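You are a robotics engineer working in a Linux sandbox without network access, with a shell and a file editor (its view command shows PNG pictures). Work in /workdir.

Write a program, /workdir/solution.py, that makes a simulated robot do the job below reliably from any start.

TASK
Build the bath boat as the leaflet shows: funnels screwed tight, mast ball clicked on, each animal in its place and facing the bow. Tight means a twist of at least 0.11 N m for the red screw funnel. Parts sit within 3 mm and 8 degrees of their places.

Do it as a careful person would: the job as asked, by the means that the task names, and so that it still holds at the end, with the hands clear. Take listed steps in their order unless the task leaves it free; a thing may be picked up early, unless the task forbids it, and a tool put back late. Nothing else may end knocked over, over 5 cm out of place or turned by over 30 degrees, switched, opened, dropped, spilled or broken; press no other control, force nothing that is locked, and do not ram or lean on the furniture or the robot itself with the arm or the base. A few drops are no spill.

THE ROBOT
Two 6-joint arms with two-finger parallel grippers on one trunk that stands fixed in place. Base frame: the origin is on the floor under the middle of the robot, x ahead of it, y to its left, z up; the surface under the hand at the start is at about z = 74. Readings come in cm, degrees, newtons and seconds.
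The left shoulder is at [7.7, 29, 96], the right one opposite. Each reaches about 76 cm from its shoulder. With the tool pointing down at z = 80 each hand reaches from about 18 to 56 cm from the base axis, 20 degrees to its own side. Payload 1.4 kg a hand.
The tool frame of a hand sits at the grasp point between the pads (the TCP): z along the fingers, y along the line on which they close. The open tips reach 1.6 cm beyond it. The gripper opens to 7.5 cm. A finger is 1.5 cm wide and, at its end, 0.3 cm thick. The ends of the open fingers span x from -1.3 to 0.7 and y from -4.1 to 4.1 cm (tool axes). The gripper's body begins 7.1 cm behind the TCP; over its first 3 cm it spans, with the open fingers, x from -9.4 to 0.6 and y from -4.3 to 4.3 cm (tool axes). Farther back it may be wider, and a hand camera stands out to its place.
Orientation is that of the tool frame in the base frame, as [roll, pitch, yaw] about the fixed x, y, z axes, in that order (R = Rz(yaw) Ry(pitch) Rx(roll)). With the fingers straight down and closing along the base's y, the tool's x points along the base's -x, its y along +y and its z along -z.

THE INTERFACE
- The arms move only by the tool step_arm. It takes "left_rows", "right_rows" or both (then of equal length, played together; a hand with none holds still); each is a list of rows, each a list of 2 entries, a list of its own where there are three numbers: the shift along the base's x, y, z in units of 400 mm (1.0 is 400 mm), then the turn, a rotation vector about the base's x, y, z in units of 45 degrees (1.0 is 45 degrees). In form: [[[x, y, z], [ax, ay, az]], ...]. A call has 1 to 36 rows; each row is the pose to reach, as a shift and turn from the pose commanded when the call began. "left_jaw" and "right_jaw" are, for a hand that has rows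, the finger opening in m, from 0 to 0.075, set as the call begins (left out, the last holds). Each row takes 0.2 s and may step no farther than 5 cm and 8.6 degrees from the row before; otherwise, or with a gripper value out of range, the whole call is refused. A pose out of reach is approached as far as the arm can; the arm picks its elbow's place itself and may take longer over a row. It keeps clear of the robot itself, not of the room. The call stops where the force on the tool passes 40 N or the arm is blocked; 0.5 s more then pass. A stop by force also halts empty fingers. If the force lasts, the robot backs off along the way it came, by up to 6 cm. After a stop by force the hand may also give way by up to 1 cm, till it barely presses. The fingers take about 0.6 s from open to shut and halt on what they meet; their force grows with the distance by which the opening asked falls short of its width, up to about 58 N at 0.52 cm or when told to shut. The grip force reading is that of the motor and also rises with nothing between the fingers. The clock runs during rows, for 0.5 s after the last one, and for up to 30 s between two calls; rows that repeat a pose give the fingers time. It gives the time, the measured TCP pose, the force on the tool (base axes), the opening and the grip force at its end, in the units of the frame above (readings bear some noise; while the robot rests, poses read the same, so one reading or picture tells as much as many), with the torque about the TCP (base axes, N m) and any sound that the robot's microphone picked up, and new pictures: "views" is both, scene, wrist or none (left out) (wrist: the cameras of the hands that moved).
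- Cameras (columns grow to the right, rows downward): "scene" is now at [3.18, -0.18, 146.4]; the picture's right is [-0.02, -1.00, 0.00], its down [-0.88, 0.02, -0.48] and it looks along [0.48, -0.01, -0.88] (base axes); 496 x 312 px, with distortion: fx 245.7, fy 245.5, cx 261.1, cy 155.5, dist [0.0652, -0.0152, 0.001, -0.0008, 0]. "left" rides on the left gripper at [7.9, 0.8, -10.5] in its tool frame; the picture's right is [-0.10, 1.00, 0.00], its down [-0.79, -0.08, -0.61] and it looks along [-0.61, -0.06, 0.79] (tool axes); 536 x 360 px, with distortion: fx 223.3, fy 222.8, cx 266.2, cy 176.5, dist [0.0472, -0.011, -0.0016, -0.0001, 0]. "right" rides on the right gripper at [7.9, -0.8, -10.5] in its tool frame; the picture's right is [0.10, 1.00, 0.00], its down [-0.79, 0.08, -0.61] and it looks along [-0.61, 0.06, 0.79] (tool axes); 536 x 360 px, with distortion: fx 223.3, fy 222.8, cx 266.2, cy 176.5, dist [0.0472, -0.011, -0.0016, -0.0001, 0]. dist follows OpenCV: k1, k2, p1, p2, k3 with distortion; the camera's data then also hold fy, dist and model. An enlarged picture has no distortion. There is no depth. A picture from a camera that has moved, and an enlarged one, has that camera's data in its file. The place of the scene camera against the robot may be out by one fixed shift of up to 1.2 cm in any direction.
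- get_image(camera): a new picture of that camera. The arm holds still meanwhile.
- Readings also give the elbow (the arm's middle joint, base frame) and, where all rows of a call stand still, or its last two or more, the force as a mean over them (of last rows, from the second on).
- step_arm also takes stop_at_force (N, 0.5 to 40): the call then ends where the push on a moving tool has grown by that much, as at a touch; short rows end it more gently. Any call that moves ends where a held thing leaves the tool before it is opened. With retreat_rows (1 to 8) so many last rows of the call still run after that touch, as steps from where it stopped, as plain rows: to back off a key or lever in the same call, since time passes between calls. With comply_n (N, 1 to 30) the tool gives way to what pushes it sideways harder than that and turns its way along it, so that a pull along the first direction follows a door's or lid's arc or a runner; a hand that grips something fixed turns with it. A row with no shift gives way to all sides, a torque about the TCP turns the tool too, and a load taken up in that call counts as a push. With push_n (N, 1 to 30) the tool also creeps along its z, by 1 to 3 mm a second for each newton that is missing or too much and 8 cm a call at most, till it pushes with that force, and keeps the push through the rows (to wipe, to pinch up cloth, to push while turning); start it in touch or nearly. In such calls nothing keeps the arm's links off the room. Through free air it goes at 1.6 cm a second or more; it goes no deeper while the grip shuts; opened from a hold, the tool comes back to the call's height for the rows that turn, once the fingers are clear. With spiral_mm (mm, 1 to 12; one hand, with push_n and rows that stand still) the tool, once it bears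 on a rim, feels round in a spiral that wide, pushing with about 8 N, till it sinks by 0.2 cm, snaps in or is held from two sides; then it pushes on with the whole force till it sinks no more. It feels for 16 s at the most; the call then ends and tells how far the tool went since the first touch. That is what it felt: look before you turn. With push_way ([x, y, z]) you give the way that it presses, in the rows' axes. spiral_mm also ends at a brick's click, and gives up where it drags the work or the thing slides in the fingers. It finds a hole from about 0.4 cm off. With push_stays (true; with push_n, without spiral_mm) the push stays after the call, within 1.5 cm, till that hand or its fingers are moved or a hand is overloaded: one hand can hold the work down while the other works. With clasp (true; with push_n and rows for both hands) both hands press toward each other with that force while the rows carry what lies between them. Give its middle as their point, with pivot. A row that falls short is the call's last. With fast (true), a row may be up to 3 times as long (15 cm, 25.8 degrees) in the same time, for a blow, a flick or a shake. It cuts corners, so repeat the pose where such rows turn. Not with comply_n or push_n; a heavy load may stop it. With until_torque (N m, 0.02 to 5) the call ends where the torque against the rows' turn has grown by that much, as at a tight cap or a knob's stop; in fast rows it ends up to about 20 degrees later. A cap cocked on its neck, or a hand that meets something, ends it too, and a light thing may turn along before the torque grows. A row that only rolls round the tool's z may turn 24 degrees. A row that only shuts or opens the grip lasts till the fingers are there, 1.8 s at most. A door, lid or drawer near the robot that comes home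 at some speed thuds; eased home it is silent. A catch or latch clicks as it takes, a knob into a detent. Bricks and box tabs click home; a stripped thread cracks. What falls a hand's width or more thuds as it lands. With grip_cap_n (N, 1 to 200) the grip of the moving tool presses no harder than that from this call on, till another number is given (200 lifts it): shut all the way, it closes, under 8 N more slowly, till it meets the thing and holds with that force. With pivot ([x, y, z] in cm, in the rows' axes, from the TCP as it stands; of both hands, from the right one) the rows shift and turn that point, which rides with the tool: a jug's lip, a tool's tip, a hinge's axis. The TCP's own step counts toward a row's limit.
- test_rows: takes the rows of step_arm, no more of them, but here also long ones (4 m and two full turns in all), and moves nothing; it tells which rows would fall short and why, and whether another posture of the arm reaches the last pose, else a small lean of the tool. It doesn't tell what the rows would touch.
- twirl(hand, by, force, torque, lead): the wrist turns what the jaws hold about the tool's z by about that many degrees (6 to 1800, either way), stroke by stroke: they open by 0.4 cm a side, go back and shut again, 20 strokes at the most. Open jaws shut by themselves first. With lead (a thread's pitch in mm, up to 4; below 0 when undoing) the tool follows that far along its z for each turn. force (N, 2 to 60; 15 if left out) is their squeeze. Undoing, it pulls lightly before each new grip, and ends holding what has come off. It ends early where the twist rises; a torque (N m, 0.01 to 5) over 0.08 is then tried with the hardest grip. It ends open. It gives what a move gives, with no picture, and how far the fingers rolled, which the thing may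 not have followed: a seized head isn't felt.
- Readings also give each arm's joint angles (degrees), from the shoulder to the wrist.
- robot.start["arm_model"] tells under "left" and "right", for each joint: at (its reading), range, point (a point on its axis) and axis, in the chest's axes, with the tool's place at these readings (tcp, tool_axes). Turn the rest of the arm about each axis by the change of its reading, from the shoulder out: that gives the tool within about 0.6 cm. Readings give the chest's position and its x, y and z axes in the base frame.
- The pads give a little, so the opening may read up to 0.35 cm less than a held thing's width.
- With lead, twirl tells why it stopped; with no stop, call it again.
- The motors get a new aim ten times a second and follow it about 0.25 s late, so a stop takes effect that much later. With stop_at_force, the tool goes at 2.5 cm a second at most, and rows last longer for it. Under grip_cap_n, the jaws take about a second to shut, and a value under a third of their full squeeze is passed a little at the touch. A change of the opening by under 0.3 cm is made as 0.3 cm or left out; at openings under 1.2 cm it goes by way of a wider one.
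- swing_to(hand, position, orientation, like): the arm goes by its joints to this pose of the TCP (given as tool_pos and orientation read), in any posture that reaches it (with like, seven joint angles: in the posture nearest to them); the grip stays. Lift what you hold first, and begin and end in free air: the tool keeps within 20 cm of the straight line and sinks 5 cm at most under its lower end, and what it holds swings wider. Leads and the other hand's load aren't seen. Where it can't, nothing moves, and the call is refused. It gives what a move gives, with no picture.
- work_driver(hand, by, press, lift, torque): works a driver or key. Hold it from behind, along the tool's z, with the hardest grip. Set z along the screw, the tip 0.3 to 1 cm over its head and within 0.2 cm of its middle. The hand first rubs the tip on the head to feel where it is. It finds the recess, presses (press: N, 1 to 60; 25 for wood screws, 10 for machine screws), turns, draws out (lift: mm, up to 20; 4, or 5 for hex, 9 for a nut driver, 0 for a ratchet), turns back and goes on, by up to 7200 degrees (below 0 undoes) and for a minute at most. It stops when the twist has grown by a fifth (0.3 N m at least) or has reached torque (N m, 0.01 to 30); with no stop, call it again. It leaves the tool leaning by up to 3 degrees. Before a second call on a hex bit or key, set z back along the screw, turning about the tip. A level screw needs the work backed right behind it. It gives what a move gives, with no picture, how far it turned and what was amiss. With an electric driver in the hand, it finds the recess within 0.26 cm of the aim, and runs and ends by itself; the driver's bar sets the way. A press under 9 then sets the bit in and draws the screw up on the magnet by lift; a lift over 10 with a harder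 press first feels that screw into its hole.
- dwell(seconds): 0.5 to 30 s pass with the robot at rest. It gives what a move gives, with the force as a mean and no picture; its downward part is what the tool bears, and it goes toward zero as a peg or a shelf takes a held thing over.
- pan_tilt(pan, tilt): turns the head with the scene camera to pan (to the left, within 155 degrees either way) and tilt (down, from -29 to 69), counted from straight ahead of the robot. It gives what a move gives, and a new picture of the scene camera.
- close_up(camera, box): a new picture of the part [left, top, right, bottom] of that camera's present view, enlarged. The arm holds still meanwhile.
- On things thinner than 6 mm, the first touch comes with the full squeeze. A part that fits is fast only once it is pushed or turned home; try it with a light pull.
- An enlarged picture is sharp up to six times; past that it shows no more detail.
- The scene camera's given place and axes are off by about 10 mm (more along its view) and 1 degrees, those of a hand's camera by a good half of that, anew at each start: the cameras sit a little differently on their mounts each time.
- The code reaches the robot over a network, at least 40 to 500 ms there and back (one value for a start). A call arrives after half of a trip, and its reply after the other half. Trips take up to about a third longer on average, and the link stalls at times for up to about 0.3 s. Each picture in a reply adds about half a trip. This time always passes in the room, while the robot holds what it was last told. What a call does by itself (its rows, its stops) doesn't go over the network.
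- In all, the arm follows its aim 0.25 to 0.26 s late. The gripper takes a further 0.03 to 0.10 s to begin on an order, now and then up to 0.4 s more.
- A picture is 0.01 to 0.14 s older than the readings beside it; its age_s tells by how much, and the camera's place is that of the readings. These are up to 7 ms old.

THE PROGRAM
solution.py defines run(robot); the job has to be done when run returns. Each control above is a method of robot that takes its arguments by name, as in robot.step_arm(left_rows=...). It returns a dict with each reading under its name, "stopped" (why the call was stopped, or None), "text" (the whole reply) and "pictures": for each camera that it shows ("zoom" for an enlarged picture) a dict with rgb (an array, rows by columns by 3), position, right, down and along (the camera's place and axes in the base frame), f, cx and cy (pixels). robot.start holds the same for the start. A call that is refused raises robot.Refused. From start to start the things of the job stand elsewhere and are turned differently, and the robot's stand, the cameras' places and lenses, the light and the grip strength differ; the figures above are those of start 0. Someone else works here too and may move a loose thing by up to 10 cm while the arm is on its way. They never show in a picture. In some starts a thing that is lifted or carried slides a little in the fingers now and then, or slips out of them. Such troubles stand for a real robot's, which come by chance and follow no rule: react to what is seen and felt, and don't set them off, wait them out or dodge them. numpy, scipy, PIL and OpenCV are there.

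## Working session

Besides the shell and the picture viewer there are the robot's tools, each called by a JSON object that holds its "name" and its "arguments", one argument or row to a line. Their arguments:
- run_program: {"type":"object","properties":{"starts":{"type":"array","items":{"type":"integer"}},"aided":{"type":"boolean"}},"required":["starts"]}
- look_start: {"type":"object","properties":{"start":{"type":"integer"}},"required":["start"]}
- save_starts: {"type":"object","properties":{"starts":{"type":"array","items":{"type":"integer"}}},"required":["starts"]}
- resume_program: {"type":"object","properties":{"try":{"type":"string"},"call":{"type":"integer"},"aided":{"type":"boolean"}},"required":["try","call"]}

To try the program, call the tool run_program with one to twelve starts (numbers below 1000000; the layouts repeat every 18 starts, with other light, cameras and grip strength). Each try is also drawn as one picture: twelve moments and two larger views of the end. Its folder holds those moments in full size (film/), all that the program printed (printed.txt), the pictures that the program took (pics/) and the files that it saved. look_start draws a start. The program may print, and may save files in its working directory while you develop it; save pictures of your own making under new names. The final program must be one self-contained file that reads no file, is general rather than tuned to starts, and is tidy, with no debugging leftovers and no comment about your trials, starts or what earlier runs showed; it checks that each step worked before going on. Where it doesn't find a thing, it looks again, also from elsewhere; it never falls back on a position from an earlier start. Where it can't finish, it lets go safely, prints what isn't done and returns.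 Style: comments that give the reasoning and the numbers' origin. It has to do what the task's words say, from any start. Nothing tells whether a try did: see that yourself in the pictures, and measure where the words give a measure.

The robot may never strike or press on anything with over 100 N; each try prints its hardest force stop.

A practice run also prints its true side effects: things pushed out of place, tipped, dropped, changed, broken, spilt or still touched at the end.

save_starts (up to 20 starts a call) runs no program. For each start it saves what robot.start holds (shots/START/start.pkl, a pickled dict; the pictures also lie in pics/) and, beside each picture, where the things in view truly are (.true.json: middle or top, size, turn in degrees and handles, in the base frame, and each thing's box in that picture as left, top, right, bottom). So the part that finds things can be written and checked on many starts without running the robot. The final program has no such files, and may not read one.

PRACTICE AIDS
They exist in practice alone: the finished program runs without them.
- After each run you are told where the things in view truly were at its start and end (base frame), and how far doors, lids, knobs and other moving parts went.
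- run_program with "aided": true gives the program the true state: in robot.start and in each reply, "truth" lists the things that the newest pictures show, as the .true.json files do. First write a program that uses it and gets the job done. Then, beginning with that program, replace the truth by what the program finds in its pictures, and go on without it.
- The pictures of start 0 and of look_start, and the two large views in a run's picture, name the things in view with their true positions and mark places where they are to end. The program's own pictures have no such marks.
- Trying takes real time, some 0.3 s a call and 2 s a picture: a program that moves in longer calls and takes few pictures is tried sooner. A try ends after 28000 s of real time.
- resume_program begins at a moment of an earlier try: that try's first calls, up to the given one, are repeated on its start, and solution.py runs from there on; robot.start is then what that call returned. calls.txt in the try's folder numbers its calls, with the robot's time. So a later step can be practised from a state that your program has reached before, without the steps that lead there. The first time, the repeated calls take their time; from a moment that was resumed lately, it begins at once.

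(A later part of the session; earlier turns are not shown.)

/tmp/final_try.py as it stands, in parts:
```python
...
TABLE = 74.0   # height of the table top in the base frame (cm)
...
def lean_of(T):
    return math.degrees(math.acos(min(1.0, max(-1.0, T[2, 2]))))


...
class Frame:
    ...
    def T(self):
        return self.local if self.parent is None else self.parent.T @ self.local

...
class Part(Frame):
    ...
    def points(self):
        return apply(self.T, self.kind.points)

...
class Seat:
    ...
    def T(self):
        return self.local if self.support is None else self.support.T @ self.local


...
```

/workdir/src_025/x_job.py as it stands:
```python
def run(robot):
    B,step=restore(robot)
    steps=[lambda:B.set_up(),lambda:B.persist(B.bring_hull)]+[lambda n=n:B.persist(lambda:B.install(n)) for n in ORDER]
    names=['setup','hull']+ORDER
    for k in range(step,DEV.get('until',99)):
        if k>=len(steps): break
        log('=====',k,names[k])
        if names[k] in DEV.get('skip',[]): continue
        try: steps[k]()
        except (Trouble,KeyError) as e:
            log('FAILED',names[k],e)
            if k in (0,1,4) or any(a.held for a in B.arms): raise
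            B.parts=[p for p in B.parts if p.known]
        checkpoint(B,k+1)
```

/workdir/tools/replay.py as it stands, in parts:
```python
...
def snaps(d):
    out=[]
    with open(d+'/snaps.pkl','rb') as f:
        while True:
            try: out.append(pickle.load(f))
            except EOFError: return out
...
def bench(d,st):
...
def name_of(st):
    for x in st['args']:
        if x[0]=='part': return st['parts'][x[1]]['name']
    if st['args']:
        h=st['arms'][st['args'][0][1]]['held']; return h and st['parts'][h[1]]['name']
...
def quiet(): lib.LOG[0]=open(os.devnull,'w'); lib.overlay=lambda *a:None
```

```bash
cd /workdir && cat src/65_watch.py; cat tools/replay.py; cat tools/t58.py
```

```text
# --------------------------------------------------------------------------
# Measuring while working: the hand, what it holds and the boat against each other
# --------------------------------------------------------------------------

def grip_doubt(part, shift, turn):
    """Doubt of a held part's pose in the hand's axes: it turns about the pads. No camera can
    tell how the ball is turned, so that is taken to stay as it was picked up."""
    return about_point(spread(shift, 0.05 if part.name == 'ball' else turn), part.local[:3, 3] - (0, 0, 1))


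def levelled(T):
    return upright(T[0, 3], T[1, 3], TABLE, yaw_of(T))


def spun(wheel, angles):
    """The wheel's pose after each of these turns about its axle."""
    return [wheel @ pose(AXLE, about('y', angle)) @ pose(-AXLE) for angle in angles]


def misfit(part, seat):
    """How far the part is from its seat: the shift of its entering point in the seat's axes,
    its lean and its turn."""
    T = inverse(seat.T) @ part.T
    turn = 0.0 if part.kind.symmetry == ROUND else wrapped(yaw_of(T), part.kind.symmetry)
    return apply(T, seat.point) - seat.point, lean_of(T), turn


def seated(part, seat):
    """Within the task's 3 mm and 8 degrees, less what the cameras may be out. Once a part is
    down, its seat leaves it 2 mm of play at most, so sideways a rough check will do."""
    shift, lean, turn = misfit(part, seat)
    return abs(shift[2]) < 0.22 and length(shift[:2]) < 0.35 and lean < 6 and abs(turn) < 6


class Watcher(Planner):
    def make_way(self, arm):
        if self.other(arm).held is None:
            self.park(self.other(arm))

    def boat_points(self, target):
        """Points of the boat near the target, and the target itself."""
        points = np.vstack([target] + [part.points() for part in self.parts if part.done])
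        return points[np.linalg.norm(points - target, axis=1) < (6 if self.deck.done else 12)]

    def post_observer(self, arm, part, target, postures):
        """One camera is unsure of distances and of a part's lean. So the free hand looks on
        from the side, clear of all the postures that the working arm is going to take."""
        other = self.other(arm)
        if other.held is None:
            columns = np.vstack([self.columns(other), arm_columns(arm, postures)])
            _, q = self.viewpoint(other, target, (15, 45), [part.points(), self.boat_points(target)], columns,
                                  unit(target - arm.camera.T[:3, 3]))
            trace('observer', other, _, q if q is None else np.degrees(q).round())
            if q is not None:
                self.go(other, q)
                other.stroke(other.modelled(q))
                self.observer = other

    def lookers(self, arm):
        return [arm] + [self.observer] * (self.observer is not None)

    def hand_doubts(self, arm, slack=1):
        return {looker.hand: self.hand_doubt(looker, slack) for looker in self.lookers(arm)}

    def look(self, arm, points):
        """The whole picture and an enlargement of the points, from this hand and from its observer."""
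        return [picture for looker in self.lookers(arm) for picture in (looker.eye.whole(), looker.eye.zoom(points, 1))]

    def fit(self, doubts, pictures, things, reaches):
        fit = Fit(doubts, [(pictures, things, self.scenery())], reaches, 160)
        for arm in self.arms:
            arm.keep_drift()
        return fit

    def check_table(self):
        """Someone else works here too: are the loose parts that the head sees still in their places?"""
        blockers = [arm_spheres(arm, arm.q[None], arm.opening, arm.held) for arm in self.arms]
        middles = np.vstack([middles[0] for middles, _ in blockers]
                            + [np.linspace(*arm.linkage.joints(arm.q)[:2], 6) for arm in self.arms])
        radii = np.concatenate([radii for _, radii in blockers] + [[6] * 12]) + 1.5
        eye = self.head.frame.T[:3, 3]
        loose = [part for part in self.parts if part.known and part.parent is None and not part.done and np.all(
            np.linalg.norm(np.cross(middles - eye, unit(part.T[:3, 3] - eye)), axis=1) > radii + part.kind.girth)]
        for side in (1, -1):
            parts = [part for part in loose if side * part.T[1, 3] >= 0]
            picture = self.head.zoom(np.vstack([part.points() for part in parts]), 3) if parts else None
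            for part in parts:
                share = colour_share(picture, part, self.scenery())
                trace('share', part, share, part.share)
                if share < 0.4 * part.share:
                    part.known = False
                part.share = share
        if not all(part.known for part in loose):
            raise Trouble('something has been moved')

    def check_boat(self):
        """The same for the boat, before a hand carries something over it."""
        top = self.deck if self.deck.done else self.hull
        fit = self.fit({self.hull: on_table(0.3, 1)}, [self.head.zoom(top.points(), 2)], [top], (0.6, 0.3))
        support, count = fit.support(top)
        trace('boat', support, count, fit)
        fit.undo()
        if support < 0.45 and count > 60:
            self.boat_moved = True
            raise Trouble('the boat has been moved')

    def refind(self, arm, part):
        """With the hand over a loose part, see exactly where it is. Someone may have moved it."""
        others, expected = self.scenery(), part.local
        if part.parent is None:
            picture = arm.eye.zoom(part.points(), 2)
            doubts = {arm.hand: self.hand_doubt(arm, 1.5) + spread((0, 0, 0.15))}
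            merit = recognise(picture, part, others, 1.8, 12 if part.kind.radius > 10 else 180, doubts)
            if merit < 0.6 and part.kind.rests:   # it may lie otherwise than it seemed from afar
                ground = pose((*apply(expected, part.kind.middle)[:2], apply(expected, part.kind.points)[:, 2].min()))
                merit = recognise(picture, part, others, 2.5, 180, doubts,
                                  [part.local, ground] + [ground @ rest for rest in part.kind.rests])
            if part.name.endswith('body') and standing(part.T):
                square_up(picture, part, others)
            arm.keep_drift()
        else:
            merit = self.locate(arm, part, spread(0.2, 3))
        trace('refind', part, merit, difference(part.local, expected), lean_of(part.T))
        # Shifted along its length, the deck still shows half of its edges in their places. A part
        # that the search has found at the same place again is just hard to see from here.
        again = sum(length(part.T[:2, 3] - place) < 1.5 for place in part.kind.doubted)
        if merit < (0.6 if part is self.deck and not part.done else 0.35) * 0.8 ** min(again, 2):
            part.local = expected
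            if part.done:
                self.boat_moved = True
            else:
                part.doubt()
            raise Trouble(f"the {part.name} isn't where it was")

    def see_load(self, arm, pictures, slack):
        """Follow the held part in the fingers. If it no longer fits, it may have slid, swung or
        turned. slack scales the doubt of the observer's pose."""
        part, start = arm.held, arm.held.local
        observer = {looker.hand: self.hand_doubt(looker, slack) for looker in self.lookers(arm)[1:]}

        def attempt(guess, doubt, reaches):
            part.local = guess
            fit = Fit({part: doubt, **observer}, [(pictures, [part], self.scenery())], reaches, 160)
            result = *fit.support(part), part.local, doubt
            trace('attempt', part, result[0], difference(part.local, start), fit)
            fit.undo()
            return result

        best = attempt(start, arm.load_doubt + grip_doubt(part, 0.03, 0.7), (0.3, 0.12, 0.05))
        if best[1] < 25:   # hidden from this side, so nothing can be told
            return best[-1]
        if best[0] < max(0.9 * arm.load_support, 0.65):
            wide, record = grip_doubt(part, (0.4, 0.15, 0.4), (4, 12, 8)), best[0]
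            guesses = [(0, 0, 0), (0.5, 0, 0)]
            guesses += [(0.2, swing, 0) for swing in (14, -14, 30, -30)] * (part.name != 'ball')
            guesses += [(0, 0, 22), (0, 0, -22)] * (part.kind.symmetry != ROUND)
            for number, (slide, swing, spin) in enumerate(guesses):
                if number > 3 and best[0] > 0.6:
                    break
                guess = pose((0, 0, 1 + slide), about('y', swing)) @ pose((0, 0, -1)) @ start @ upright(0, 0, 0, spin)
                result = attempt(guess, wide, (0.7, 0.3, 0.12, 0.05))
                # A wrong pose may fit up to 0.15 better by chance; a true slip gains far more.
                score = result[0] - 0.05 - min(length(difference(result[2], start)[3:]), 0.13)
                if score > record and result[1] > best[1] / 2:
                    best, record = result, score
        arm.load_support, _, part.local, doubt = best
        trace('load', part, arm.load_support, difference(part.local, start))
        if arm.load_support < 0.3:
            part.local, part.known = start, False
            raise Trouble(f"the {part.name} isn't in the fingers")
        return doubt

    def check_load(self, arm):
        self.see_load(arm, self.look(arm, arm.held.points()), 1.5)

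    def boat_doubts(self, things):
        """Takes these parts of the boat to be in their seats, and gives their doubts: the
        boat may have been nudged, and each part on it has a little play."""
        for part in things:
            part.local = levelled(part.local) if part is self.hull else part.home
        return {part: on_table(0.4, 2) if part is self.hull else spread((0.04, 0.04, 0.02), (0.5, 0.5, 1.5))
                for part in things}

    def see_boat(self, arm, pictures, support):
        """Fits the hands and the boat to each other. A held part ties the two hands together.
        Gives the boat's parts that were used, and what doubt is left of all."""
        things = list(dict.fromkeys(support.lineage() + [self.deck] * self.deck.done))
        doubts = {**self.hand_doubts(arm, 2), **self.boat_doubts(things)}
        held, results = [part for part in self.parts if part.parent is arm.hand], []
        # A wide search may take a long edge for its neighbour, and a part that has slid misleads.
        for seen, reach in [(things + held, 0.8), (things, 0.3)] + [(things, 0.8)] * len(held):
            fit = Fit(doubts, [(pictures, seen, self.scenery())], (reach, 0.3), 160)
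            shares, counts = np.transpose([fit.support(thing) for thing in things])
            results.append((shares @ counts / max(counts.sum(), 1), max(shares[counts > 40], default=1),
                            [frame.local for frame in doubts]))
            fit.undo()
            if results[-1][0] > 0.6:
                break
        trace('see boat', [result[0] for result in results])
        _, clearest, places = max(results, key=lambda result: result[0])
        for frame, local in zip(doubts, places):
            frame.local = local
        for looker in self.lookers(arm):
            looker.keep_drift()
        if clearest < 0.35:
            self.boat_moved = True
            raise Trouble("the boat isn't where it was")
        return things, {frame: doubt / 4 for frame, doubt in doubts.items()}

    def measure(self, arm, seat):
        """The held part against its seat."""
        part = arm.held
        near = np.linalg.norm(part.kind.points - seat.point, axis=1) < 6
        pictures = self.look(arm, np.vstack([part.points()[near], apply(raised(seat.T, seat.entry), [seat.point])]))
        things, doubts = self.see_boat(arm, pictures, seat.support)
        grip, doubt = part.local, self.see_load(arm, pictures, 0.5)
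        if length(difference(part.local, grip)[:3]) > 0.25:   # it has slipped, which has misled the first fit
            self.see_boat(arm, pictures, seat.support)
        fit = self.fit({part: doubt, **doubts}, pictures, [part] + things, (0.15, 0.06))
        arm.load_doubt = fit.doubt(part)
        trace('measure', part, *misfit(part, seat), ['%.2f' % fit.support(thing)[0] for thing in [part] + things],
              'drift', *[looker.drift[:3] for looker in self.lookers(arm)], fit)
        return misfit(part, seat)

    def locate(self, arm, part, doubt, guesses=None):
        """A part on the boat, and the boat itself. Gives the share of its edges that were found."""
        pictures = self.look(arm, part.points())
        things, doubts = self.see_boat(arm, pictures, part.parent)
        best = (-1, None)
        for part.local in guesses or [part.local]:
            fit = self.fit({**doubts, part: doubt}, pictures, things + [part], (0.5, 0.2, 0.08))
            # Nothing sinks below its seat, so a fit that does has taken one edge for another.
            sunk = part.local[2, 3] < part.home[2, 3] - 0.2
            best = max(best, (fit.support(part)[0] * (0.7 if sunk else 1), part.local), key=lambda entry: entry[0])
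            trace('locate', part, part.local, fit.support(part)[0], 'hull', fit.support(self.hull)[0], self.hull.T, fit)
            if best[0] > 0.7:
                break
        support, part.local = best
        return support

    def funnel_height(self, arm, seat, guess, drifts):
        """How far the held funnel has still to go down its thread, and how well it was seen. The
        roof leads the fit, since the deck's many long edges are easily confused from here. Each
        look starts from the same drifts of the hands, or the errors of a dozen would add up."""
        part, grip = arm.held, arm.held.local
        roof = next(other for other in self.parts if other.name == 'roof')
        for looker, drift in drifts.items():
            looker.drift = drift
            looker.update_frames()
        part.parent, part.local = seat.support, raised(seat.local, guess)
        pictures, things = self.look(arm, part.points()), [self.hull, self.deck, roof]
        doubts = {**self.hand_doubts(arm, 2), **self.boat_doubts(things),
                  part: spread((0.03, 0.03, 0.06), (0.5, 0.5, 0.01))}
        try:
            self.fit(doubts, pictures, [roof, part], (0.8, 0.3))
            doubts = {frame: doubt / 4 for frame, doubt in doubts.items()}
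            fit = self.fit(doubts, pictures, things + [part], (0.2, 0.08))
            trace('thread', misfit(part, seat)[0], ['%.2f' % fit.support(thing)[0] for thing in [part] + things], self.hull.T,
                  *[looker.drift[:3] for looker in drifts], fit)
            return misfit(part, seat)[0][2], fit.support(part)[0]
        finally:
            part.parent, part.local = arm.hand, grip

    def confirm(self, arm, part, seat):
        """After letting go: is the part where it should be?"""
        if seat.support is None:
            part.local = shifted(seat.T, (part.T - seat.T)[:3, 3] * (1, 1, 0))
            doubts = {part: on_table(0.5, 5), **self.hand_doubts(arm)}
            support = self.fit(doubts, self.look(arm, part.points()), [part], (0.5, 0.2, 0.08)).support(part)[0]
        elif part.name == 'wheel':   # it may have spun on its axle, which doesn't matter
            doubt = about_point(spread(0.2, (3, 8, 3)), -seat.point)
            support = self.locate(arm, part, doubt, spun(part.home, (0, 15, 30, -15)))
            part.local = pose(apply(part.local, seat.point) - seat.point, about('z', yaw_of(part.local)))
        else:
            support = self.locate(arm, part, spread(0.2, 3), [part.local, part.home, raised(part.home, seat.entry)])
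        trace('confirm', part, *misfit(part, seat), support)
        if support < (0.4 if seat.support else 0.25):   # on the table it is measured anew anyway
            part.doubt()
            raise Trouble(f"the {part.name} isn't where it was put")
        if seat.support is not None and not seated(part, seat):
            raise Trouble(f"the {part.name} isn't seated")
# offline replay of one vision step from snaps.pkl:  B,args,kw=bench(run,snap)
import os; os.environ['OFFLINE']='1'
from lib import *
import lib
from picmap import picmap
QUIET=[False]
class Fake:
    def __init__(s,d,start,n): s.m=picmap(d); s.start=start; s.n=n; s.t=0
    def pic(s,key):
        s.n+=1; f=s.m[s.n]; data=json.load(open(f+'.json')); data['rgb']=cv2.imread(f+'.png')[...,::-1]; return {'pictures':{key:data}}
    def get_image(s,camera): return s.pic(camera)
    def close_up(s,camera,box): return s.pic('zoom')
def snaps(d):
    out=[]
    with open(d+'/snaps.pkl','rb') as f:
        while True:
            try: out.append(pickle.load(f))
            except EOFError: return out
CACHE={}
def bench(d,st):
    if d not in CACHE:
        ck=pickle.load(open(sorted(glob.glob(d+'/ck*.pkl'))[0],'rb')); r=Fake(d,ck['start'],0); B=Builder(r); B.head=Eye(r,'scene',Frame(ck['headT']),ck['head']); B.all=list(B.parts); CACHE[d]=B
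    B=CACHE[d]; B.robot.n=st['n']; lib.ROBOT[0]=B.robot; st=pickle.loads(pickle.dumps(st))
    B.parts=[]
    for s in st['parts']: B.parts.append(next(p for p in B.all if p.name==s['name'] and p not in B.parts))
    fr=lambda f:None if f is None else B.parts[f[1]] if f[0]=='part' else B.arms[f[1]].hand
    B.__dict__.update(st['B']); B.head.frame.local=st['headT']; B.observer=None if st.get('observer') is None else B.arms[st['observer']]
    for a,s in zip(B.arms,st['arms']): a.camera.local=s.pop('camera'); a.held=fr(s.pop('held')); a.__dict__.update(s); a.update_frames()
    for p,s in zip(B.parts,st['parts']): p.parent=fr(s.pop('parent')); p.support=fr(s.pop('support',None)); p.__dict__.update(s)
    args=[B.arms[x[1]] if x[0]=='arm' else B.parts[x[1]] if x[0]=='part' else Seat(None if x[1] is None else B.parts[x[1]],*x[2:]) if x[0]=='seat' else x[1] for x in st['args']]
    return B,args,st['kw']
def name_of(st):
    for x in st['args']:
        if x[0]=='part': return st['parts'][x[1]]['name']
    if st['args']:
        h=st['arms'][st['args'][0][1]]['held']; return h and st['parts'][h[1]]['name']
src=open('/workdir/src/dev.py').read()
exec(src[src.index('ROBOT=[None]'):src.index('def check(b)')],vars(lib)); lib.LOG[0]=sys.stdout
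os.makedirs('/workdir/off',exist_ok=True); os.chdir('/workdir/off')
def quiet(): lib.LOG[0]=open(os.devnull,'w'); lib.overlay=lambda *a:None
from replay import *
import re
rows=[]
for d in sorted(glob.glob('/workdir/runs/03[5-9]_*')):
    cks=sorted(glob.glob(d+'/ck*.pkl'))
    if not cks: continue
    ck=pickle.load(open(cks[0],'rb')); m=picmap(d); G={c:colour_balance(ck['start']['pictures'][c]['rgb']) for c in('left','right')}
    merits={int(l.split()[0]):float(re.search(r' (\d\.\d\d) \[',l)[1]) for l in open(d+'/log.txt') if ' refind ' in l}
    for st in snaps(d):
        if st['what']=='refind' and st['n']+1 in merits:
            side=('left','right')[st['args'][0][1]]; im=cv2.imread(m[st['n']+1]+'.png')[::4,::4,::-1].reshape(-1,3)
            med=np.median(im,0)*G[side]; f=colour_features(med)
            rows.append((merits[st['n']+1],name_of(st),d[-12:],st['n'],side,int(med.mean()),f[1:].round(2)))
pickle.dump(rows,open('/tmp/refinds.pkl','wb'))
print(len(rows))
for r in sorted(rows,key=lambda r:r[0])[:60]:
    if r[0]>0.12: print(*r)
print('chroma')
for r in sorted(rows,key=lambda r:-length(r[-1])):
    if r[1] not in('hull','deck') and length(r[-1])>.05: print(*r)
```

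```bash
cd /workdir && cat src/x_body.py src/x_far.py src/x_job.py; cat > tools/t64.py <<'E'
from replay import *
quiet()
d='/workdir/runs/040_start102'
for st in snaps(d):
    if st['n']>700 and st['what'] in('refind',) and name_of(st)=='fox head':
        B,args,kw=bench(d,st); p=args[1]
        print(st['n'],'up',p.T[2,:3].round(2),'lean',round(lean_of(p.T)),'low',(p.points()[:,2].min()-TABLE).round(2))
for name,k in B.kinds.items():
    print(name,[(T[2,:3].round(2).tolist(),round(lean_of(T))) for T in k.rests],len(k.grips))
E
cd tools && python t64.py
```

```text
import pickle
def trace(*a): pass
def run(robot):
    arms=[Arm(robot,'left'),Arm(robot,'right')]; rnd=np.random.default_rng(int(abs(robot.start['left_tool_pos'][0])*100)); out=[]
    def row(arm,q):
        d=difference(arm.linkage.forward(q),arm.aim); return [list(d[:3]/40),list(np.degrees(d[3:])/45)]
    park=[a.linkage.backward(hand_pose((22,46*a.sign,98),45*a.sign,15)) for a in arms]
    for a,p in zip(arms,park): a.travel([p])
    for n in range(220):
        w=n%2; arm=arms[w]
        while True:
            T=hand_pose((rnd.uniform(10,24),arm.sign*rnd.uniform(-12,50),rnd.uniform(76,96)),rnd.uniform(0,360),rnd.uniform(-25,50))
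            poses=np.array([shifted(T,(d,0,0)) for d in np.linspace(16,0,32)]); q=arm.linkage.backward(poses)
            m,r=arm_spheres(arm,q,7.5); c=clearance(m,r,ROBOT_COLUMNS,20)
            if arm.linkage.margin(q).min()>0 and c[0]>7 and c[-1]<2: break
        path=list(np.linspace(park[w],q[0],5)[1:])+list(q)
        try: t=robot.test_rows(**{arm.side+'_rows':[row(arm,x) for x in path]})['text']
        except robot.Refused as e: t='REFUSED '+str(e)
        out.append((w,np.array(path),t))
    pickle.dump((dict(robot.start),out),open('body.pkl','wb'))
CUR=[None]
_trace0=None
def peek(B,arm,part,name='peek'):
    other=B.other(arm); pts=np.vstack([part.points(),apply(arm.hand.T,[(0,0,1.6)])])
    pics=[arm.eye.zoom(pts,1)]+([other.eye.zoom(pts,1)] if getattr(B,'posted',0) else [])
    ims=[]
    for pic in pics:
        im=(255*(np.clip(pic.rgb,0,255)/255)**.7).astype(np.uint8); ims.append(im.copy())
        for th in [part]+arm.fingers:
            o=Outline(pic,th,[th]+[x for x in B.scenery() if x is not th])
            for u,v in pic.project(apply(th.T,o.points))+.5:
                u,v=int(u),int(v); im[max(v-1,0):max(v+1,0),max(u-1,0):max(u+1,0)]=(0,255,0) if th is part else (255,0,255)
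        ims.append(im)
    os.makedirs('fits',exist_ok=True); cv2.imwrite('fits/%04d_%s.jpg'%(ROBOT[0].n,name),np.hstack(ims)[...,::-1],[1,92])
    log(name,'tip in part axes',apply(inverse(pose(part.T[:3,3],about('z',np.degrees(arm.q[0]))))@arm.hand.T,(0.5,0,1.6)),'opening',arm.opening,np.degrees(arm.q).round(1),ROBOT[0].last[arm.side+'_force'])
def run(robot):
    global trace
    B,step=restore(robot); CUR[0]=B
    n=int(os.getcwd().split('start')[-1].split('_')[0]); mode=DEV['modes'][str(n)]
    B.set_up()
    B.bring_hull(); B.install('deck')
    far=max([p for p in B.parts if p.name=='buoy' and p.known],key=lambda p:p.T[0,3])
    for p in B.parts:
        if p.name in('funnel',) and p.known and length((p.T-far.T)[:3,3])<16:
            arm=B.pick(p,dict.fromkeys(B.arms,0)); keep=B.walls; B.walls=np.vstack([keep,np.float32([(58,8,1,0,76,14,14,1)])]); stop=B.stopover(p,None)[1]; B.walls=keep; B.place(arm,stop)
    for a in B.arms: B.park(a)
    part=max([p for p in B.parts if p.name=='buoy' and p.known],key=lambda p:p.T[0,3])
    log('buoy',part.T[:2,3],[ (a.side,length((part.T[:3,3]-a.linkage.base-a.errors[8:11])[:2])) for a in B.arms])
    t0=trace
    def tr(what,*a):
        if what=='peek': peek(B,*a)
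        else: t0(what,*a)
    trace=tr
    refind=B.refind
    def rf(arm,p):
        refind(arm,p)
        if p is part and not getattr(B,'posted',0):
            B.post_observer(arm,p,apply(p.T,p.kind.middle),[arm.q,lifted(arm,arm.q,-4)]); B.posted=B.observer is not None
            if B.posted:
                o=B.observer; pic=o.eye.zoom(p.points(),2); keep=p.local
                fit=Fit({o.hand:B.hand_doubt(o,3)},[([pic],[p]+arm.fingers,B.scenery())],(0.8,.3,.12),160); o.keep_drift(); trace('obs',o.drift,fit.support(p)[0],fit)
                hs=[(f,f.local) for f in (p,arm.hand,o.hand)]
                pics=B.look(arm,np.vstack([p.points(),apply(arm.hand.T,[(0,0,1.6)])]))
                fit=Fit({p:on_table(1,.01),arm.hand:B.hand_doubt(arm,3)+spread((0,0,.3)),o.hand:B.hand_doubt(o,3)},[(pics,[p]+arm.fingers,B.scenery())],(0.5,.2,.1),160)
                trace('twoview','buoy',difference(p.local,hs[0][1])[:3],'hand',difference(arm.hand.local,hs[1][1])[:3],fit.support(p)[0],fit)
                for f,l in hs: f.local=l
    B.refind=rf
    mw=B.make_way
    B.make_way=lambda arm: None if getattr(B,'posted',0) else mw(arm)
    free=dict.fromkeys(B.arms,0); kind=part.kind
    for share,c in ((0,3),(.27,7),(.55,20)):
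        keep=kind.costs; kind.costs=np.where(keep<c,keep,np.inf); log('share',share,B.best_grip(part,free)[0]); kind.costs=keep
    try:
        if mode=='drag':
            B.draw_near(part); B.posted=0; B.refind=refind
            arm=B.pick(part,free); B.put_down(arm)
        else:
            cd=B.come_down
            def come(arm,p,goal):
                cd(arm,p,goal); peek(B,arm,p)
                for w in (4.1,3.6,3.1): arm.set_jaws(w,4,grip_cap_n=8); peek(B,arm,p,'close')
            B.come_down=come
            arm,_=B.grasp(part,free); peek(B,arm,part,'shut'); arm.set_jaws(5); B.leave(arm,part)
        print('OK',mode)
    except Trouble as e:
        log('TROUBLE',e); print('TROUBLE',mode,e)
        for arm in B.arms:
            if length((arm.hand.T-part.T)[:3,3])<8: peek(B,arm,part,'after')
CUR=[None]
_awk=awkwardness; OFF=[np.eye(4)]
def awkwardness(s): return _awk(OFF[0]@s)
def exercise(B,n):
    if n in DEV.get('tow',[]):
        back=B.bring_boat_back; todo=[3,5,7,10,14,19]
        def f():
            if len(ORDER)+1-len(B.to_do()) in todo:
                todo.pop(0); B.site=upright(38,3,74,-102) if len(todo)%2 else upright(34,-3,74,-90); OFF[0]=upright(34,-3,74,-90)@inverse(B.site); log('EXERCISE tow')
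            back()
        B.bring_boat_back=f
    if n in DEV.get('trim',[]):
        seat=B.seat
        def g(p):
            s=seat(p)
            if p.name=='pennant' and not p.done: s.local=s.local@upright(0,0,0,(12,-25)[n%2])
            return s
        B.seat=g
    if n in DEV.get('rescrew',[]):
        fh=B.funnel_height; cnt=[0]
        def h(*a):
            cnt[0]+=1; r=fh(*a)
            return (r[0],0.0) if cnt[0] in ((2,3,4,23,24,25) if n%2 else (10,11,12,17,18,19)) else r
        B.funnel_height=h
def run(robot):
    B,step=restore(robot); CUR[0]=B
    ORDER[:]=[n for n in ORDER if n not in DEV.get('skip',[])]
    exercise(B,int(os.getcwd().split('start')[-1].split('_')[0]))
    if step: B.set_up=lambda:None
    else: log('=====',0,'setup')
    try:
        B.build(); log('BUILT'); print('BUILT')
    except (Failure,Trouble) as e:
        log('FAILED',e); print('FAILED',B.to_do()[:1],e)
        if 'until' not in str(e): B.give_up()
1271 up [0. 0. 1.] lean 0 low -0.0
1304 up [-0.89 -0.37 -0.25] lean 104 low 5.34
1341 up [-0.89 -0.37 -0.25] lean 104 low -0.37
1377 up [-0.9  -0.35 -0.24] lean 104 low -0.42
1413 up [-0.19 -0.97 -0.11] lean 97 low 0.02
1417 up [-0.21 -0.96 -0.16] lean 99 low 0.1
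1431 up [-0.2  -0.97 -0.15] lean 99 low 0.1
1437 up [-0.39  0.89 -0.23] lean 104 low 0.02
1442 up [-0.37  0.9  -0.23] lean 103 low 0.04
1480 up [-0.37  0.89 -0.24] lean 104 low 0.11
1513 up [ 0. -0.  1.] lean 0 low 0.0
hull [] 385
deck [] 32
wheel [] 51
ballast [([0.0, 0.0, -1.0], 180), ([-0.0, 1.0, 0.0], 90), ([-1.0, 0.0, 0.0], 90), ([1.0, 0.09, 0.0], 90)] 72
cabin [] 50
roof [] 61
funnel [([-1.0, 0.0, 0.0], 90), ([-0.0, 0.0, -1.0], 180)] 44
mast [([-0.99, 0.0, -0.1], 96)] 32
buoy [] 21
pennant [([0.17, 0.98, -0.1], 96), ([0.17, -0.98, -0.1], 96), ([-0.96, 0.26, -0.1], 96), ([-0.96, -0.26, -0.1], 96), ([0.0, 0.0, -1.0], 180)] 473
ball [] 22
fox body [([-0.26, 0.97, 0.0], 90), ([-0.97, 0.26, 0.0], 90), ([-0.0, 0.0, -1.0], 180)] 264
fox head [([-0.5, -0.86, 0.1], 84), ([-0.5, 0.86, 0.1], 84), ([-0.48, -0.57, 0.67], 48), ([-0.48, 0.57, 0.67], 48), ([0.5, 0.86, 0.1], 84), ([0.5, -0.86, 0.1], 84), ([0.96, -0.26, 0.1], 84), ([0.96, 0.26, 0.1], 84), ([0.78, 0.0, -0.63], 129), ([-0.67, 0.06, -0.74], 138), ([-0.54, -0.76, -0.36], 111), ([-0.54, 0.76, -0.36], 111)] 977
lion body [([-0.26, 0.97, 0.0], 90), ([-0.97, 0.26, 0.0], 90), ([-0.0, 0.0, -1.0], 180)] 264
lion head [([0.98, -0.09, -0.16], 99), ([0.86, -0.5, 0.1], 84), ([0.86, 0.5, 0.1], 84), ([-0.5, -0.86, 0.1], 84), ([-0.57, 0.81, 0.1], 84), ([0.74, 0.06, 0.67], 48), ([0.43, -0.61, 0.67], 48), ([0.43, 0.61, 0.67], 48), ([-0.0, 0.93, 0.36], 69), ([0.0, -0.89, 0.45], 63), ([-0.77, -0.13, -0.63], 129)] 1458
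giraffe body [([-0.26, 0.97, 0.0], 90), ([-0.97, 0.26, 0.0], 90), ([-0.63, 0.76, -0.16], 99), ([-0.0, 0.0, -1.0], 180)] 264
giraffe head [([-0.42, 0.9, 0.1], 84), ([-0.42, -0.9, 0.1], 84), ([-0.37, -0.64, 0.67], 48), ([-0.37, 0.64, 0.67], 48), ([0.64, 0.76, 0.1], 84), ([0.64, -0.76, 0.1], 84), ([0.96, 0.26, 0.1], 84), ([0.96, -0.26, 0.1], 84), ([0.81, 0.0, -0.59], 126), ([-0.7, 0.06, -0.71], 135), ([-0.56, 0.66, -0.5], 120), ([-0.56, -0.66, -0.5], 120)] 977
```

```bash
cd /workdir && cat src/dev.py; cat src/55_bench.py
```

```text
# ---- development hooks (not part of the final program) ----
import sys, os, pickle, json, time
sys.path.insert(0,'/workdir/tools')
np.set_printoptions(precision=2,suppress=True,linewidth=200)
DEV=json.load(open('/workdir/dev.json')) if os.path.exists('/workdir/dev.json') else {}
class Counted:
    def __init__(s,robot): s.robot=robot; s.start=robot.start; s.n=0; s.last=robot.start; s.t=0
    def __getattr__(s,name):
        if name.startswith('__'): raise AttributeError(name)
        f=getattr(s.robot,name)
        if not callable(f) or isinstance(f,type): return f
        def call(**k):
            r=f(**k); s.n+=1; s.t=r.get('t',s.t)
            if 'left_tool_pos' in r: s.last=r
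            text=r.get('text','')
            for line in text.split('\n'):
                if any(w in line.lower() for w in('sound','heard','click','thud','crack','reach')): log('  REPLY',line[:200])
            if r.get('stopped'): log('  STOPPED',r['stopped'])
            return r
        return call
ROBOT=[None]; LOG=[None]
def log(*a): print('%4d %4.0f'%(ROBOT[0].n,ROBOT[0].t),*a,file=LOG[0],flush=True)
def overlay(fit,name):
    ims=[]
    for pic in dict.fromkeys(o.picture for o in fit.outlines):
        im=(255*(np.clip(pic.rgb,0,255)/255)**.7).astype(np.uint8)
        for o in fit.outlines:
            if o.picture is not pic: continue
            px=pic.project(apply(o.thing.T,o.points)); ok=(abs(o.residuals()[0])<2.5*o.tolerance())&(o.weight>.2)
            for (u,v),k in zip(px+.5,ok): u,v=int(u),int(v); im[max(v-1,0):max(v+1,0),max(u-1,0):max(u+1,0)]=(0,255,0) if k else (255,0,255)
        ims.append(np.pad(im,((0,max(0,360-im.shape[0])),(0,0),(0,0))))
    os.makedirs('fits',exist_ok=True)
    if ims: cv2.imwrite('fits/%04d_%s.jpg'%(ROBOT[0].n,name.replace(' ','_')),np.hstack(ims)[...,::-1],[1,92])
def P(T): return '%s y%.1f l%.1f'%(T[:3,3],yaw_of(T),lean_of(T))
def D(d): return '%s %s'%(d[:3],np.degrees(d[3:]).round(1))
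def trace(what,*a):
    if what=='survey':
        c,parts,plan=a; log('survey',[(n,T[:2,3].round(1)) for m,n,T,_ in c if len(c)<6 and m>.3],'; '.join('%s %.2f'%(p.name,m) for p in parts for m,n,T,_ in c if T is p.local and m<.7),'MISSING',[p.name for p in parts if not p.known])
    elif what=='=====':
        if getattr(CUR[0],'at',None)!=a[0]: CUR[0].at=a[0]; checkpoint(CUR[0],a[0]); log(what,*a)
        if a[0]>=DEV.get('until',99): raise Failure('until')
    elif what=='mount': arm,fit,m,s=a; log('mount',arm.side,D(difference(m.local,arm.nominal_mount)),'%.2f'%s); overlay(fit,'mount%.2f'%s)
    elif what=='landmark': arm,fit,l,s,c=a; s<.6 and c>100 and (log('landmark',arm.side,l.name,'%.2f %d'%(s,c)),overlay(fit,l.name))
    elif what=='attempt': overlay(a[3],'attempt%.2f'%a[1]) if a[1]<.65 else 0; a[1]<.65 and log(what,a[0].name,'%.2f'%a[1],D(a[2]))
    elif what=='boat': a[0]<.65 and (log('boat %.2f %d'%a[:2]),overlay(a[2],'boat'))
    elif what=='stroke': pass
    elif what=='see boat': len(a[0])>1 and log(what,np.round(a[0],2))
    elif what=='TROUBLE' and isinstance(a[0],ValueError):
        import traceback; log('TROUBLE ValueError',traceback.format_exc())
    elif what=='share': (a[1]<.6*a[2] or a[1]<.3) and log('share',a[0].name,'%.2f was %.2f'%a[1:])
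    elif what=='adjust': a[0].misses=a[1]
    elif what=='head': b,fit,T=a; log('adjust',np.array(b.misses).round(1),*[x.errors*([57.3]*8+[1]*3+[57.3]*2) for x in b.arms]); log('head',D(difference(b.head.frame.T,T)),'%.2f %.2f'%(fit.support(b.deck)[0],fit.support(b.hull)[0])); overlay(fit,'head'); check(b)
    else:
        out=[]
        for x in a:
            if isinstance(x,Fit): overlay(x,what)
            elif isinstance(x,Part): out.append(x.name)
            elif isinstance(x,Arm): out.append(x.side)
            elif isinstance(x,np.ndarray) and x.shape==(4,4): out.append(P(x))
            elif isinstance(x,np.ndarray) and x.shape==(6,) and abs(x[3:]).max()<.6 and not (x==x.round(1)).all(): out.append(D(x))
            elif isinstance(x,(float,np.floating)): out.append('%.2f'%x)
            else: out.append(str(x))
        log(what,*out)
def check(b):
    n=int(os.getcwd().split('start')[-1].split('_')[0])
    if n>17: return
    NAMES={'blue boat hull':'hull','steel ballast bar':'ballast','red paddle wheel':'wheel','cream boat deck':'deck','white boat cabin':'cabin','green cabin roof':'roof','brown boat mast':'mast','striped lifebuoy':'buoy','yellow pennant':'pennant','red screw funnel':'funnel','red mast ball':'ball'}
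    OFFS={'hull':-2.25,'pennant':-1.35,'fox head':.5,'giraffe head':.4,'lion head':.15}; out=[]
    for t in json.load(open(f'/workdir/shots/{n}/pics/000_scene.true.json'))['things']:
        k=NAMES.get(t['name'],t['name']); T=upright(*t['centre'][:2],74,t['yaw'])@pose((-OFFS.get(k,0),0,0))
        e=sorted([p.T[:2,3]-T[:2,3] for p in b.parts if p.name==k and p.known],key=length)
        if e: out.append('%s %s'%(k,(e[0]*10).round().astype(int)))
    log('check mm',' '.join(out))
def state(B,step=0):
    fr=lambda f:None if f is None else ('part',B.parts.index(f)) if f in B.parts else ('hand',[a.hand for a in B.arms].index(f))
    st=dict(step=step,n=ROBOT[0].n,start=B.start0,head=B.head_data,headT=B.head.frame.local,
      observer=B.observer and B.arms.index(B.observer),B={k:v for k,v in B.__dict__.items() if isinstance(v,(np.ndarray,float,int,np.floating)) or k=='first_seen'},
      arms=[{**{k:v for k,v in a.__dict__.items() if isinstance(v,(np.ndarray,float,np.floating,int))},'camera':a.camera.local,'held':fr(a.held)} for a in B.arms],
      parts=[{**{k:v for k,v in p.__dict__.items() if k not in('kind','shape','parent','support')},'parent':fr(p.parent),'support':fr(p.support)} for p in B.parts])
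    return st
def checkpoint(B,step): pickle.dump(state(B,step),open('ck%02d.pkl'%step,'wb')); log('CHECKPOINT',step,'call',ROBOT[0].n)
SNAPS=[]
def snapped(name):
    f=getattr(Builder,name)
    def g(B,*a,**k):
        if SNAPS is not None and hasattr(B,'head_data'):
            st=state(B); st.pop('start'); st.pop('head'); st['what']=name; st['kw']=k
            st['args']=[('arm',B.arms.index(x)) if isinstance(x,Arm) else ('part',B.parts.index(x)) if isinstance(x,Part) else ('seat',None if x.support is None else B.parts.index(x.support),x.local,x.entry,x.point,x.fall) if isinstance(x,Seat) else ('val',x) for x in a]
            with open('snaps.pkl','ab') as out: pickle.dump(st,out)
        return f(B,*a,**k)
    setattr(Builder,name,g)
if 'OFFLINE' not in os.environ:
    for _n in('refind','measure','confirm','check_load','check_table','check_boat','locate'): snapped(_n)
def restore(robot):
    r=robot.robot
    if r.start['t']<0.5:
        B=Builder(robot); B.start0=dict(r.start); orig=robot.robot.pan_tilt
        class Tap:
            def __getattr__(s,n):
                if n!='pan_tilt': return getattr(r,n)
                def f(**k): x=orig(**k); B.head_data=x['pictures']['scene']; return x
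                return f
        robot.robot=Tap(); return B,0
    st=pickle.load(open('/workdir/'+DEV['resume'],'rb')); robot.start=st['start']; robot.n=st['n']; B=Builder(robot); B.start0=st['start']; B.head_data=st['head']
    fr=lambda f:None if f is None else B.parts[f[1]] if f[0]=='part' else B.arms[f[1]].hand
    B.__dict__.update(st['B']); B.head=Eye(robot,'scene',Frame(st['headT']),st['head'])
    for a,s in zip(B.arms,st['arms']): a.camera.local=s.pop('camera'); a.held=fr(s.pop('held')); a.__dict__.update(s); a.update_frames()
    for p,s in zip(B.parts,st['parts']): p.parent=fr(s.pop('parent')); p.support=fr(s.pop('support',None)); p.__dict__.update(s)
    return B,st['step']
_run=run
def run(robot):
    ROBOT[0]=Counted(robot); LOG[0]=open('log.txt','w'); t=time.time()
    try: _run(ROBOT[0])
    except Exception:
        import traceback; log(traceback.format_exc()); print(traceback.format_exc().strip().split("\n")[-1][:150])
    log('end, real %.0f s'%(time.time()-t))
# --------------------------------------------------------------------------
# The workplace: arms, cameras and parts, and how they are measured against each other
# --------------------------------------------------------------------------

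PLAY = np.radians([0.12, 0.08, 0.08, 0.12, 0.15, 0.15])   # of each joint, left over after calibration


class Bench:
    def __init__(self, robot):
        self.robot = robot
        self.arms = [Arm(robot, 'left'), Arm(robot, 'right')]
        for arm in self.arms:
            arm.eye = Eye(robot, arm.side, arm.camera, robot.start['pictures'][arm.side])
        self.kinds = all_kinds()
        self.parts = [Part(name, self.kinds[name]) for name in list(self.kinds) + ['funnel', 'buoy']]
        self.hull, self.deck = self.parts[:2]
        self.walls = np.zeros((0, 8), np.float32)
        self.head = self.first_seen = self.site = None
        self.boat_moved = False
        self.observer = None   # the free arm, while its camera watches the other at work
        self.random = np.random.default_rng(0)   # for sampling poses; a second attempt gets new ones
        self.front = None   # the table reaches at least this near, since parts stood there

    def other(self, arm):
        return self.arms[arm is self.arms[0]]

    def arm_things(self):
        return [thing for arm in self.arms for thing in [arm.hand, arm.forearm] + arm.fingers]

    def scenery(self):
        return self.arm_things() + [part for part in self.parts if part.known]

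    def columns(self, arm, without=(), other_arm=True, berth=BERTH):
        """Everything that is in this arm's way."""
        parts = [part for part in self.parts if part.known and part is not arm.held and part not in without]
        return np.vstack([ROBOT_COLUMNS, self.walls] + [part_columns(part) for part in parts]
                         + ([arm_columns(self.other(arm), [self.other(arm).q], berth)] if other_arm else []))

    def room(self, arm, columns):
        return clearance(*arm_spheres(arm, arm.target[None], arm.opening, arm.held), columns)[0]

    def go(self, arm, q, wanted=2.5):
        if np.abs(q - arm.target).max() < 1e-3:
            return
        for berth in (BERTH, 0):   # arms that are close already can't keep the full berth
            room, corners = route(arm, q, self.columns(arm, berth=berth), wanted)
            if room > 0.4:
                self.observer = None
                return arm.travel(corners, 2.2 if arm.held else 3.2)
        raise Trouble(f'the {arm.side} arm has no clear way')

    def park(self, arm):
        """Beside the table's near corner, where the arm hides nothing."""
        other = self.other(arm)
        if self.room(arm, arm_columns(other, [other.q])) < 1.5:   # first straight away from the other arm
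            self.go(arm, arm.target + (0.15 * arm.sign, 0, 0, 0, 0, 0))
        self.go(arm, arm.linkage.backward(hand_pose((22, 46 * arm.sign, 98), 45 * arm.sign, 15)))

    def hand_doubt(self, arm, scale=1.0):
        J = arm.jacobian(arm.q) * PLAY
        return scale ** 2 * (J @ J.T + spread(0.03, 0.05))

    def survey(self):
        """Look over the table with the head's camera for all parts whose places aren't known."""
        self.walls = survey(self.head, self.parts, self.arm_things()).walls(self.scenery())

    # ---- calibration ----

    def set_up(self):
        """The hands are centimetres from where they are read, and the cameras sit askew. All of
        that is measured first, with the deck and the hull as landmarks."""
        for tilt in (55, 52, 58, 55):
            try:
                self.first_look(tilt)
                return self.calibrate()
            except SETBACKS as trouble:
                trace('TROUBLE', trouble)
                reason = trouble
        raise Failure(reason)

    def first_look(self, tilt):
        for arm in self.arms:
            self.park(arm)
        for part in self.parts:
            part.known = False
        data = self.robot.pan_tilt(pan=0, tilt=tilt)['pictures']['scene']
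        self.head = Eye(self.robot, 'scene', Frame(camera_pose(data)), data)
        landmarks = [self.deck, self.hull]
        survey(self.head, landmarks, self.arm_things())
        if not (self.hull.known and self.deck.known):
            raise Trouble("the hull or the deck isn't to be seen")
        # The deck's size and shape tell the camera's height and tilt; only then does the hull fit well.
        picture = self.head.zoom(np.vstack([part.points() for part in landmarks]), 3)
        for things in (landmarks[:1], landmarks):
            doubts = {self.head.frame: spread((0.01, 0.01, 1.5), (1, 1, 0.01)), **dict.fromkeys(things, on_table(3, 4))}
            Fit(doubts, [([picture], things, self.scenery())], (1.4, 0.7, 0.3), 300)
            recognise(picture, self.hull, self.scenery(), 4, 10)
        self.first_seen = [part.local for part in landmarks]
        self.survey()

    def calibrate(self):
        sightings = []
        for arm in self.arms:
            for number, q in enumerate(self.viewpoints(arm)):
                self.go(arm, q, 4)
                arm.stroke(arm.modelled(q))
                if number == 0:
                    self.find_mount(arm)
                sightings += self.sight_landmarks(arm, first=not any(s[0] is arm for s in sightings))
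                self.adjust(sightings)
            self.park(arm)
        if min(sum(s[0] is arm for s in sightings) for arm in self.arms) < 3:
            raise Trouble("a hand's camera didn't recognise the deck")
        self.align_head()
        for part in self.parts[2:]:   # the calibrated camera tells the small parts apart far better
            part.known = False
        self.survey()
        self.front = min(part.points()[:, 0].min() for part in self.parts if part.known and not part.kind.grey)

    def viewpoints(self, arm, count=7):
        """Postures, as unlike as may be, with the deck or the hull in the part of the picture
        that the fingers leave free."""
        random, columns = self.random, self.columns(arm)
        found = []
        for number in range(1500):
            landmark = self.deck if number % 3 else self.hull
            camera = hand_pose((0, 0, 0), arm.sign * random.uniform(-140, 50), random.uniform(-5, 45)) \
                @ pose(R=about('x', random.uniform(-15, 15))) @ arm.nominal_mount
            sight = camera[:3, :3] @ unit(np.array([0, -0.27, 1]))
            camera[:3, 3] = apply(landmark.T, landmark.kind.middle) - sight * random.uniform(22, 30)
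            q = arm.linkage.backward(camera @ inverse(arm.nominal_mount))
            if arm.linkage.margin(q) > 6 and q[2] > 0.45 and sight[2] < -0.7:
                found.append((q, landmark is self.deck))
        q = np.array([entry[0] for entry in found])
        middles, radii = arm_spheres(arm, q, 7.5)
        clear = (clearance(middles, radii, columns, 6) > 5) & (over_table(middles, radii) > 9)
        of_deck = np.array([entry[1] for entry in found])[clear]
        q = q[clear]
        weights = np.array([2, 2, 1.5, 0.7, 0.7, 0.5])
        chosen = [q[of_deck][np.argmin(np.abs(q[of_deck] - np.median(q[of_deck], 0)) @ weights)]]
        while len(chosen) < count:
            chosen.append(q[np.argmax(np.min([np.linalg.norm((q - c) * weights, axis=1) for c in chosen], 0))])
        return chosen[:1] + sorted(chosen[1:], key=lambda posture: posture[5])

    def find_mount(self, arm):
        """Where the camera sits on the hand, from the outlines of the hand's own fingers."""
        views = []
        for opening in (2.0, 7.5):
            arm.set_jaws(opening, 5)
            fingers = [Frame(finger.local, shape=finger.shape) for finger in arm.fingers]
            views.append((arm.eye.whole(), arm.eye.zoom([apply(arm.hand.T, (-1, y, 0)) for y in (-5, 5)]), fingers))
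        body = Frame(np.eye(4), shape=arm.hand.shape)
        mount = Frame(arm.nominal_mount)
        for whole, close, _ in views:
            whole.frame = close.frame = mount
        best = None
        for start in (0, -0.6, 0.6):   # along the fingers the fit has false minima
            mount.local = shifted(arm.nominal_mount, (0, 0, start))
            Fit({mount: spread(0.6, 0.01)}, [(view[:1], view[2], [body]) for view in views], (1.3, 1, 0.7, 0.45, 0.3))
            fit = Fit({mount: spread(0.3, 0.3)}, [(view[:2], view[2], [body]) for view in views], (0.2, 0.1, 0.05))
            support = np.mean([fit.support(finger)[0] for view in views for finger in view[2]])
            trace('mount', arm, fit, mount, support)
            if best is None or support > best[0]:
                best = support, mount.local
        arm.camera.local = best[1]

    def sight_landmarks(self, arm, first):
        """The deck's and the hull's poses in the hand's axes, with their doubts."""
        picture, scenery, landmarks = arm.eye.whole(), self.scenery(), [self.deck, self.hull]
        if first:
            truth = self.deck.local
            results = seek(picture, self.deck, scenery, 6, range(-12, 13, 3), 0.25)
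            if not results:
                return []
            arm.hand.local = truth @ inverse(results[0][1]) @ arm.hand.local
            Fit({arm.hand: spread(1, 4)}, [([picture], landmarks[:1], scenery)], (2.6, 1.8, 1.1, 0.7))
        else:
            Fit({arm.hand: self.hand_doubt(arm, 4)}, [([picture], landmarks, scenery)], (1.6, 0.9))
        seen = []
        for landmark in landmarks:
            probe, others = Frame(landmark.T, shape=landmark.shape), [it for it in scenery if it is not landmark]
            fit = Fit({probe: spread(1, 3)}, [([picture], [probe], others)], (0.9, 0.45, 0.2), 400)
            support, count = fit.support(probe)
            trace('landmark', arm, fit, landmark, support, count)
            if support > 0.55 and count > 120:
                seen.append((landmark, inverse(arm.hand.T) @ probe.T, fit.doubt(probe) * 2 + spread(0.01, 0.03)))
        return [(arm, arm.q, seen)] if seen else []

    def adjust(self, sightings):
        """Least squares for both arms' errors and the places of the two landmarks."""
        landmarks, flat, m = [self.deck, self.hull], [0, 1, 5], len(Arm.ERROR_SPREAD)
        prior = np.concatenate([Arm.ERROR_SPREAD] * 2 + [(1.2, 1.2, 0.015)] * 2)
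        for _ in range(4):
            now = np.concatenate([arm.errors - Arm.USUAL_ERRORS for arm in self.arms]
                                 + [difference(a.local, b)[flat] for a, b in zip(landmarks, self.first_seen)])
            H, g, misses = np.diag(prior ** -2.0), -now / prior ** 2, []
            for arm, q, seen in sightings:
                hand, n = arm.modelled(q), 6 * len(seen)
                r, J, C = np.zeros(n), np.zeros((n, len(prior))), np.zeros((n, n))
                columns = m * self.arms.index(arm) + np.arange(m)
                for k, (landmark, relative, doubt) in enumerate(seen):
                    rows, T = slice(6 * k, 6 * k + 6), hand @ relative
                    r[rows], C[rows, rows] = difference(landmark.T, T), doubt
                    J[rows, columns] = arm.error_jacobian(q, T[:3, 3])
                    J[rows, 2 * m + 3 * landmarks.index(landmark) + np.arange(3)] = -np.eye(6)[:, flat]
                play = J[:, columns[:6]] * PLAY
                W = np.linalg.inv(C + play @ play.T)
                misses.append(r @ W @ r / n)
                W /= 1 + misses[-1] / 4   # a bad sighting counts less
                H, g = H + J.T @ W @ J, g + J.T @ W @ r
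            step = np.linalg.solve(H, g)
            for arm, change in zip(self.arms, step[:2 * m].reshape(2, m)):
                arm.errors = arm.errors + change
            for landmark, change in zip(landmarks, step[2 * m:].reshape(2, 3)):
                landmark.local = nudged(landmark.local, np.eye(6)[:, flat] @ change)
        for arm in self.arms:
            arm.update_frames()
        trace('adjust', self, misses)

    def align_head(self):
        """Fits the head's camera to the landmarks."""
        camera, landmarks = self.head.frame, [self.deck, self.hull]
        camera.local = self.deck.local @ inverse(self.first_seen[0]) @ camera.local
        picture = self.head.zoom(np.vstack([part.points() for part in landmarks]), 2)
        fit = Fit({camera: spread(1, 1)}, [([picture], landmarks, self.scenery())], (1.4, 0.7, 0.3, 0.2), 500)
        trace('head', self, fit, camera.local)
        if min(fit.support(landmark)[0] for landmark in landmarks) < 0.4:
            raise Trouble('the deck or the hull has been moved')
```

```bash
cd /workdir && ls runs/040_start102/fits | awk -F_ '$1>=1293' | tr '\n' ' '; cat tools/v.py
```

```text
1299_inspect2.jpg 1312_attempt0.31.jpg 1312_attempt0.36.jpg 1312_attempt0.40.jpg 1312_attempt0.41.jpg 1312_attempt0.45.jpg 1312_attempt0.47.jpg 1312_attempt0.49.jpg 1312_attempt0.53.jpg 1316_attempt0.27.jpg 1316_attempt0.29.jpg 1316_attempt0.32.jpg 1316_attempt0.35.jpg 1316_attempt0.39.jpg 1316_attempt0.40.jpg 1316_attempt0.41.jpg 1336_inspect2.jpg 1349_attempt0.45.jpg 1349_attempt0.49.jpg 1349_attempt0.54.jpg 1349_attempt0.55.jpg 1349_attempt0.56.jpg 1349_attempt0.58.jpg 1353_attempt0.27.jpg 1353_attempt0.31.jpg 1353_attempt0.32.jpg 1353_attempt0.33.jpg 1353_attempt0.34.jpg 1353_attempt0.35.jpg 1353_attempt0.38.jpg 1353_attempt0.41.jpg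 1373_inspect2.jpg 1385_attempt0.44.jpg 1385_attempt0.45.jpg 1385_attempt0.52.jpg 1385_attempt0.55.jpg 1385_attempt0.56.jpg 1385_attempt0.57.jpg 1385_attempt0.59.jpg 1393_attempt0.23.jpg 1393_attempt0.31.jpg 1393_attempt0.33.jpg 1393_attempt0.34.jpg 1393_attempt0.37.jpg 1393_attempt0.38.jpg 1475_inspect2.jpg 1496_attempt0.61.jpg 1496_attempt0.62.jpg 1496_attempt0.63.jpg 1496_attempt0.64.jpg # v.py RUN name1 name2 ... : stack overlay pictures into pics/a.png
import cv2,numpy as np,glob,sys
d=glob.glob('/workdir/runs/%s*'%sys.argv[1])[0] if '/' not in sys.argv[1] else sys.argv[1]
ims=[cv2.imread(sorted(glob.glob(f'{d}/fits/*{n}*')+glob.glob(f'{d}/pics/{n}*.png')+glob.glob(f'{d}/film/{n}*.png'))[-1]) for n in sys.argv[2:]]
rows=[[]]
for i in ims:
    if sum(x.shape[1] for x in rows[-1])+i.shape[1]>2200: rows.append([])
    rows[-1].append(i)
rows=[np.hstack([np.pad(x,((0,max(y.shape[0] for y in r)-x.shape[0]),(0,0),(0,0))) for x in r]) for r in rows if r]
w=max(r.shape[1] for r in rows)
cv2.imwrite('/workdir/pics/a.png',np.vstack([np.pad(r,((0,0),(0,w-r.shape[1]),(0,0))) for r in rows]))
```

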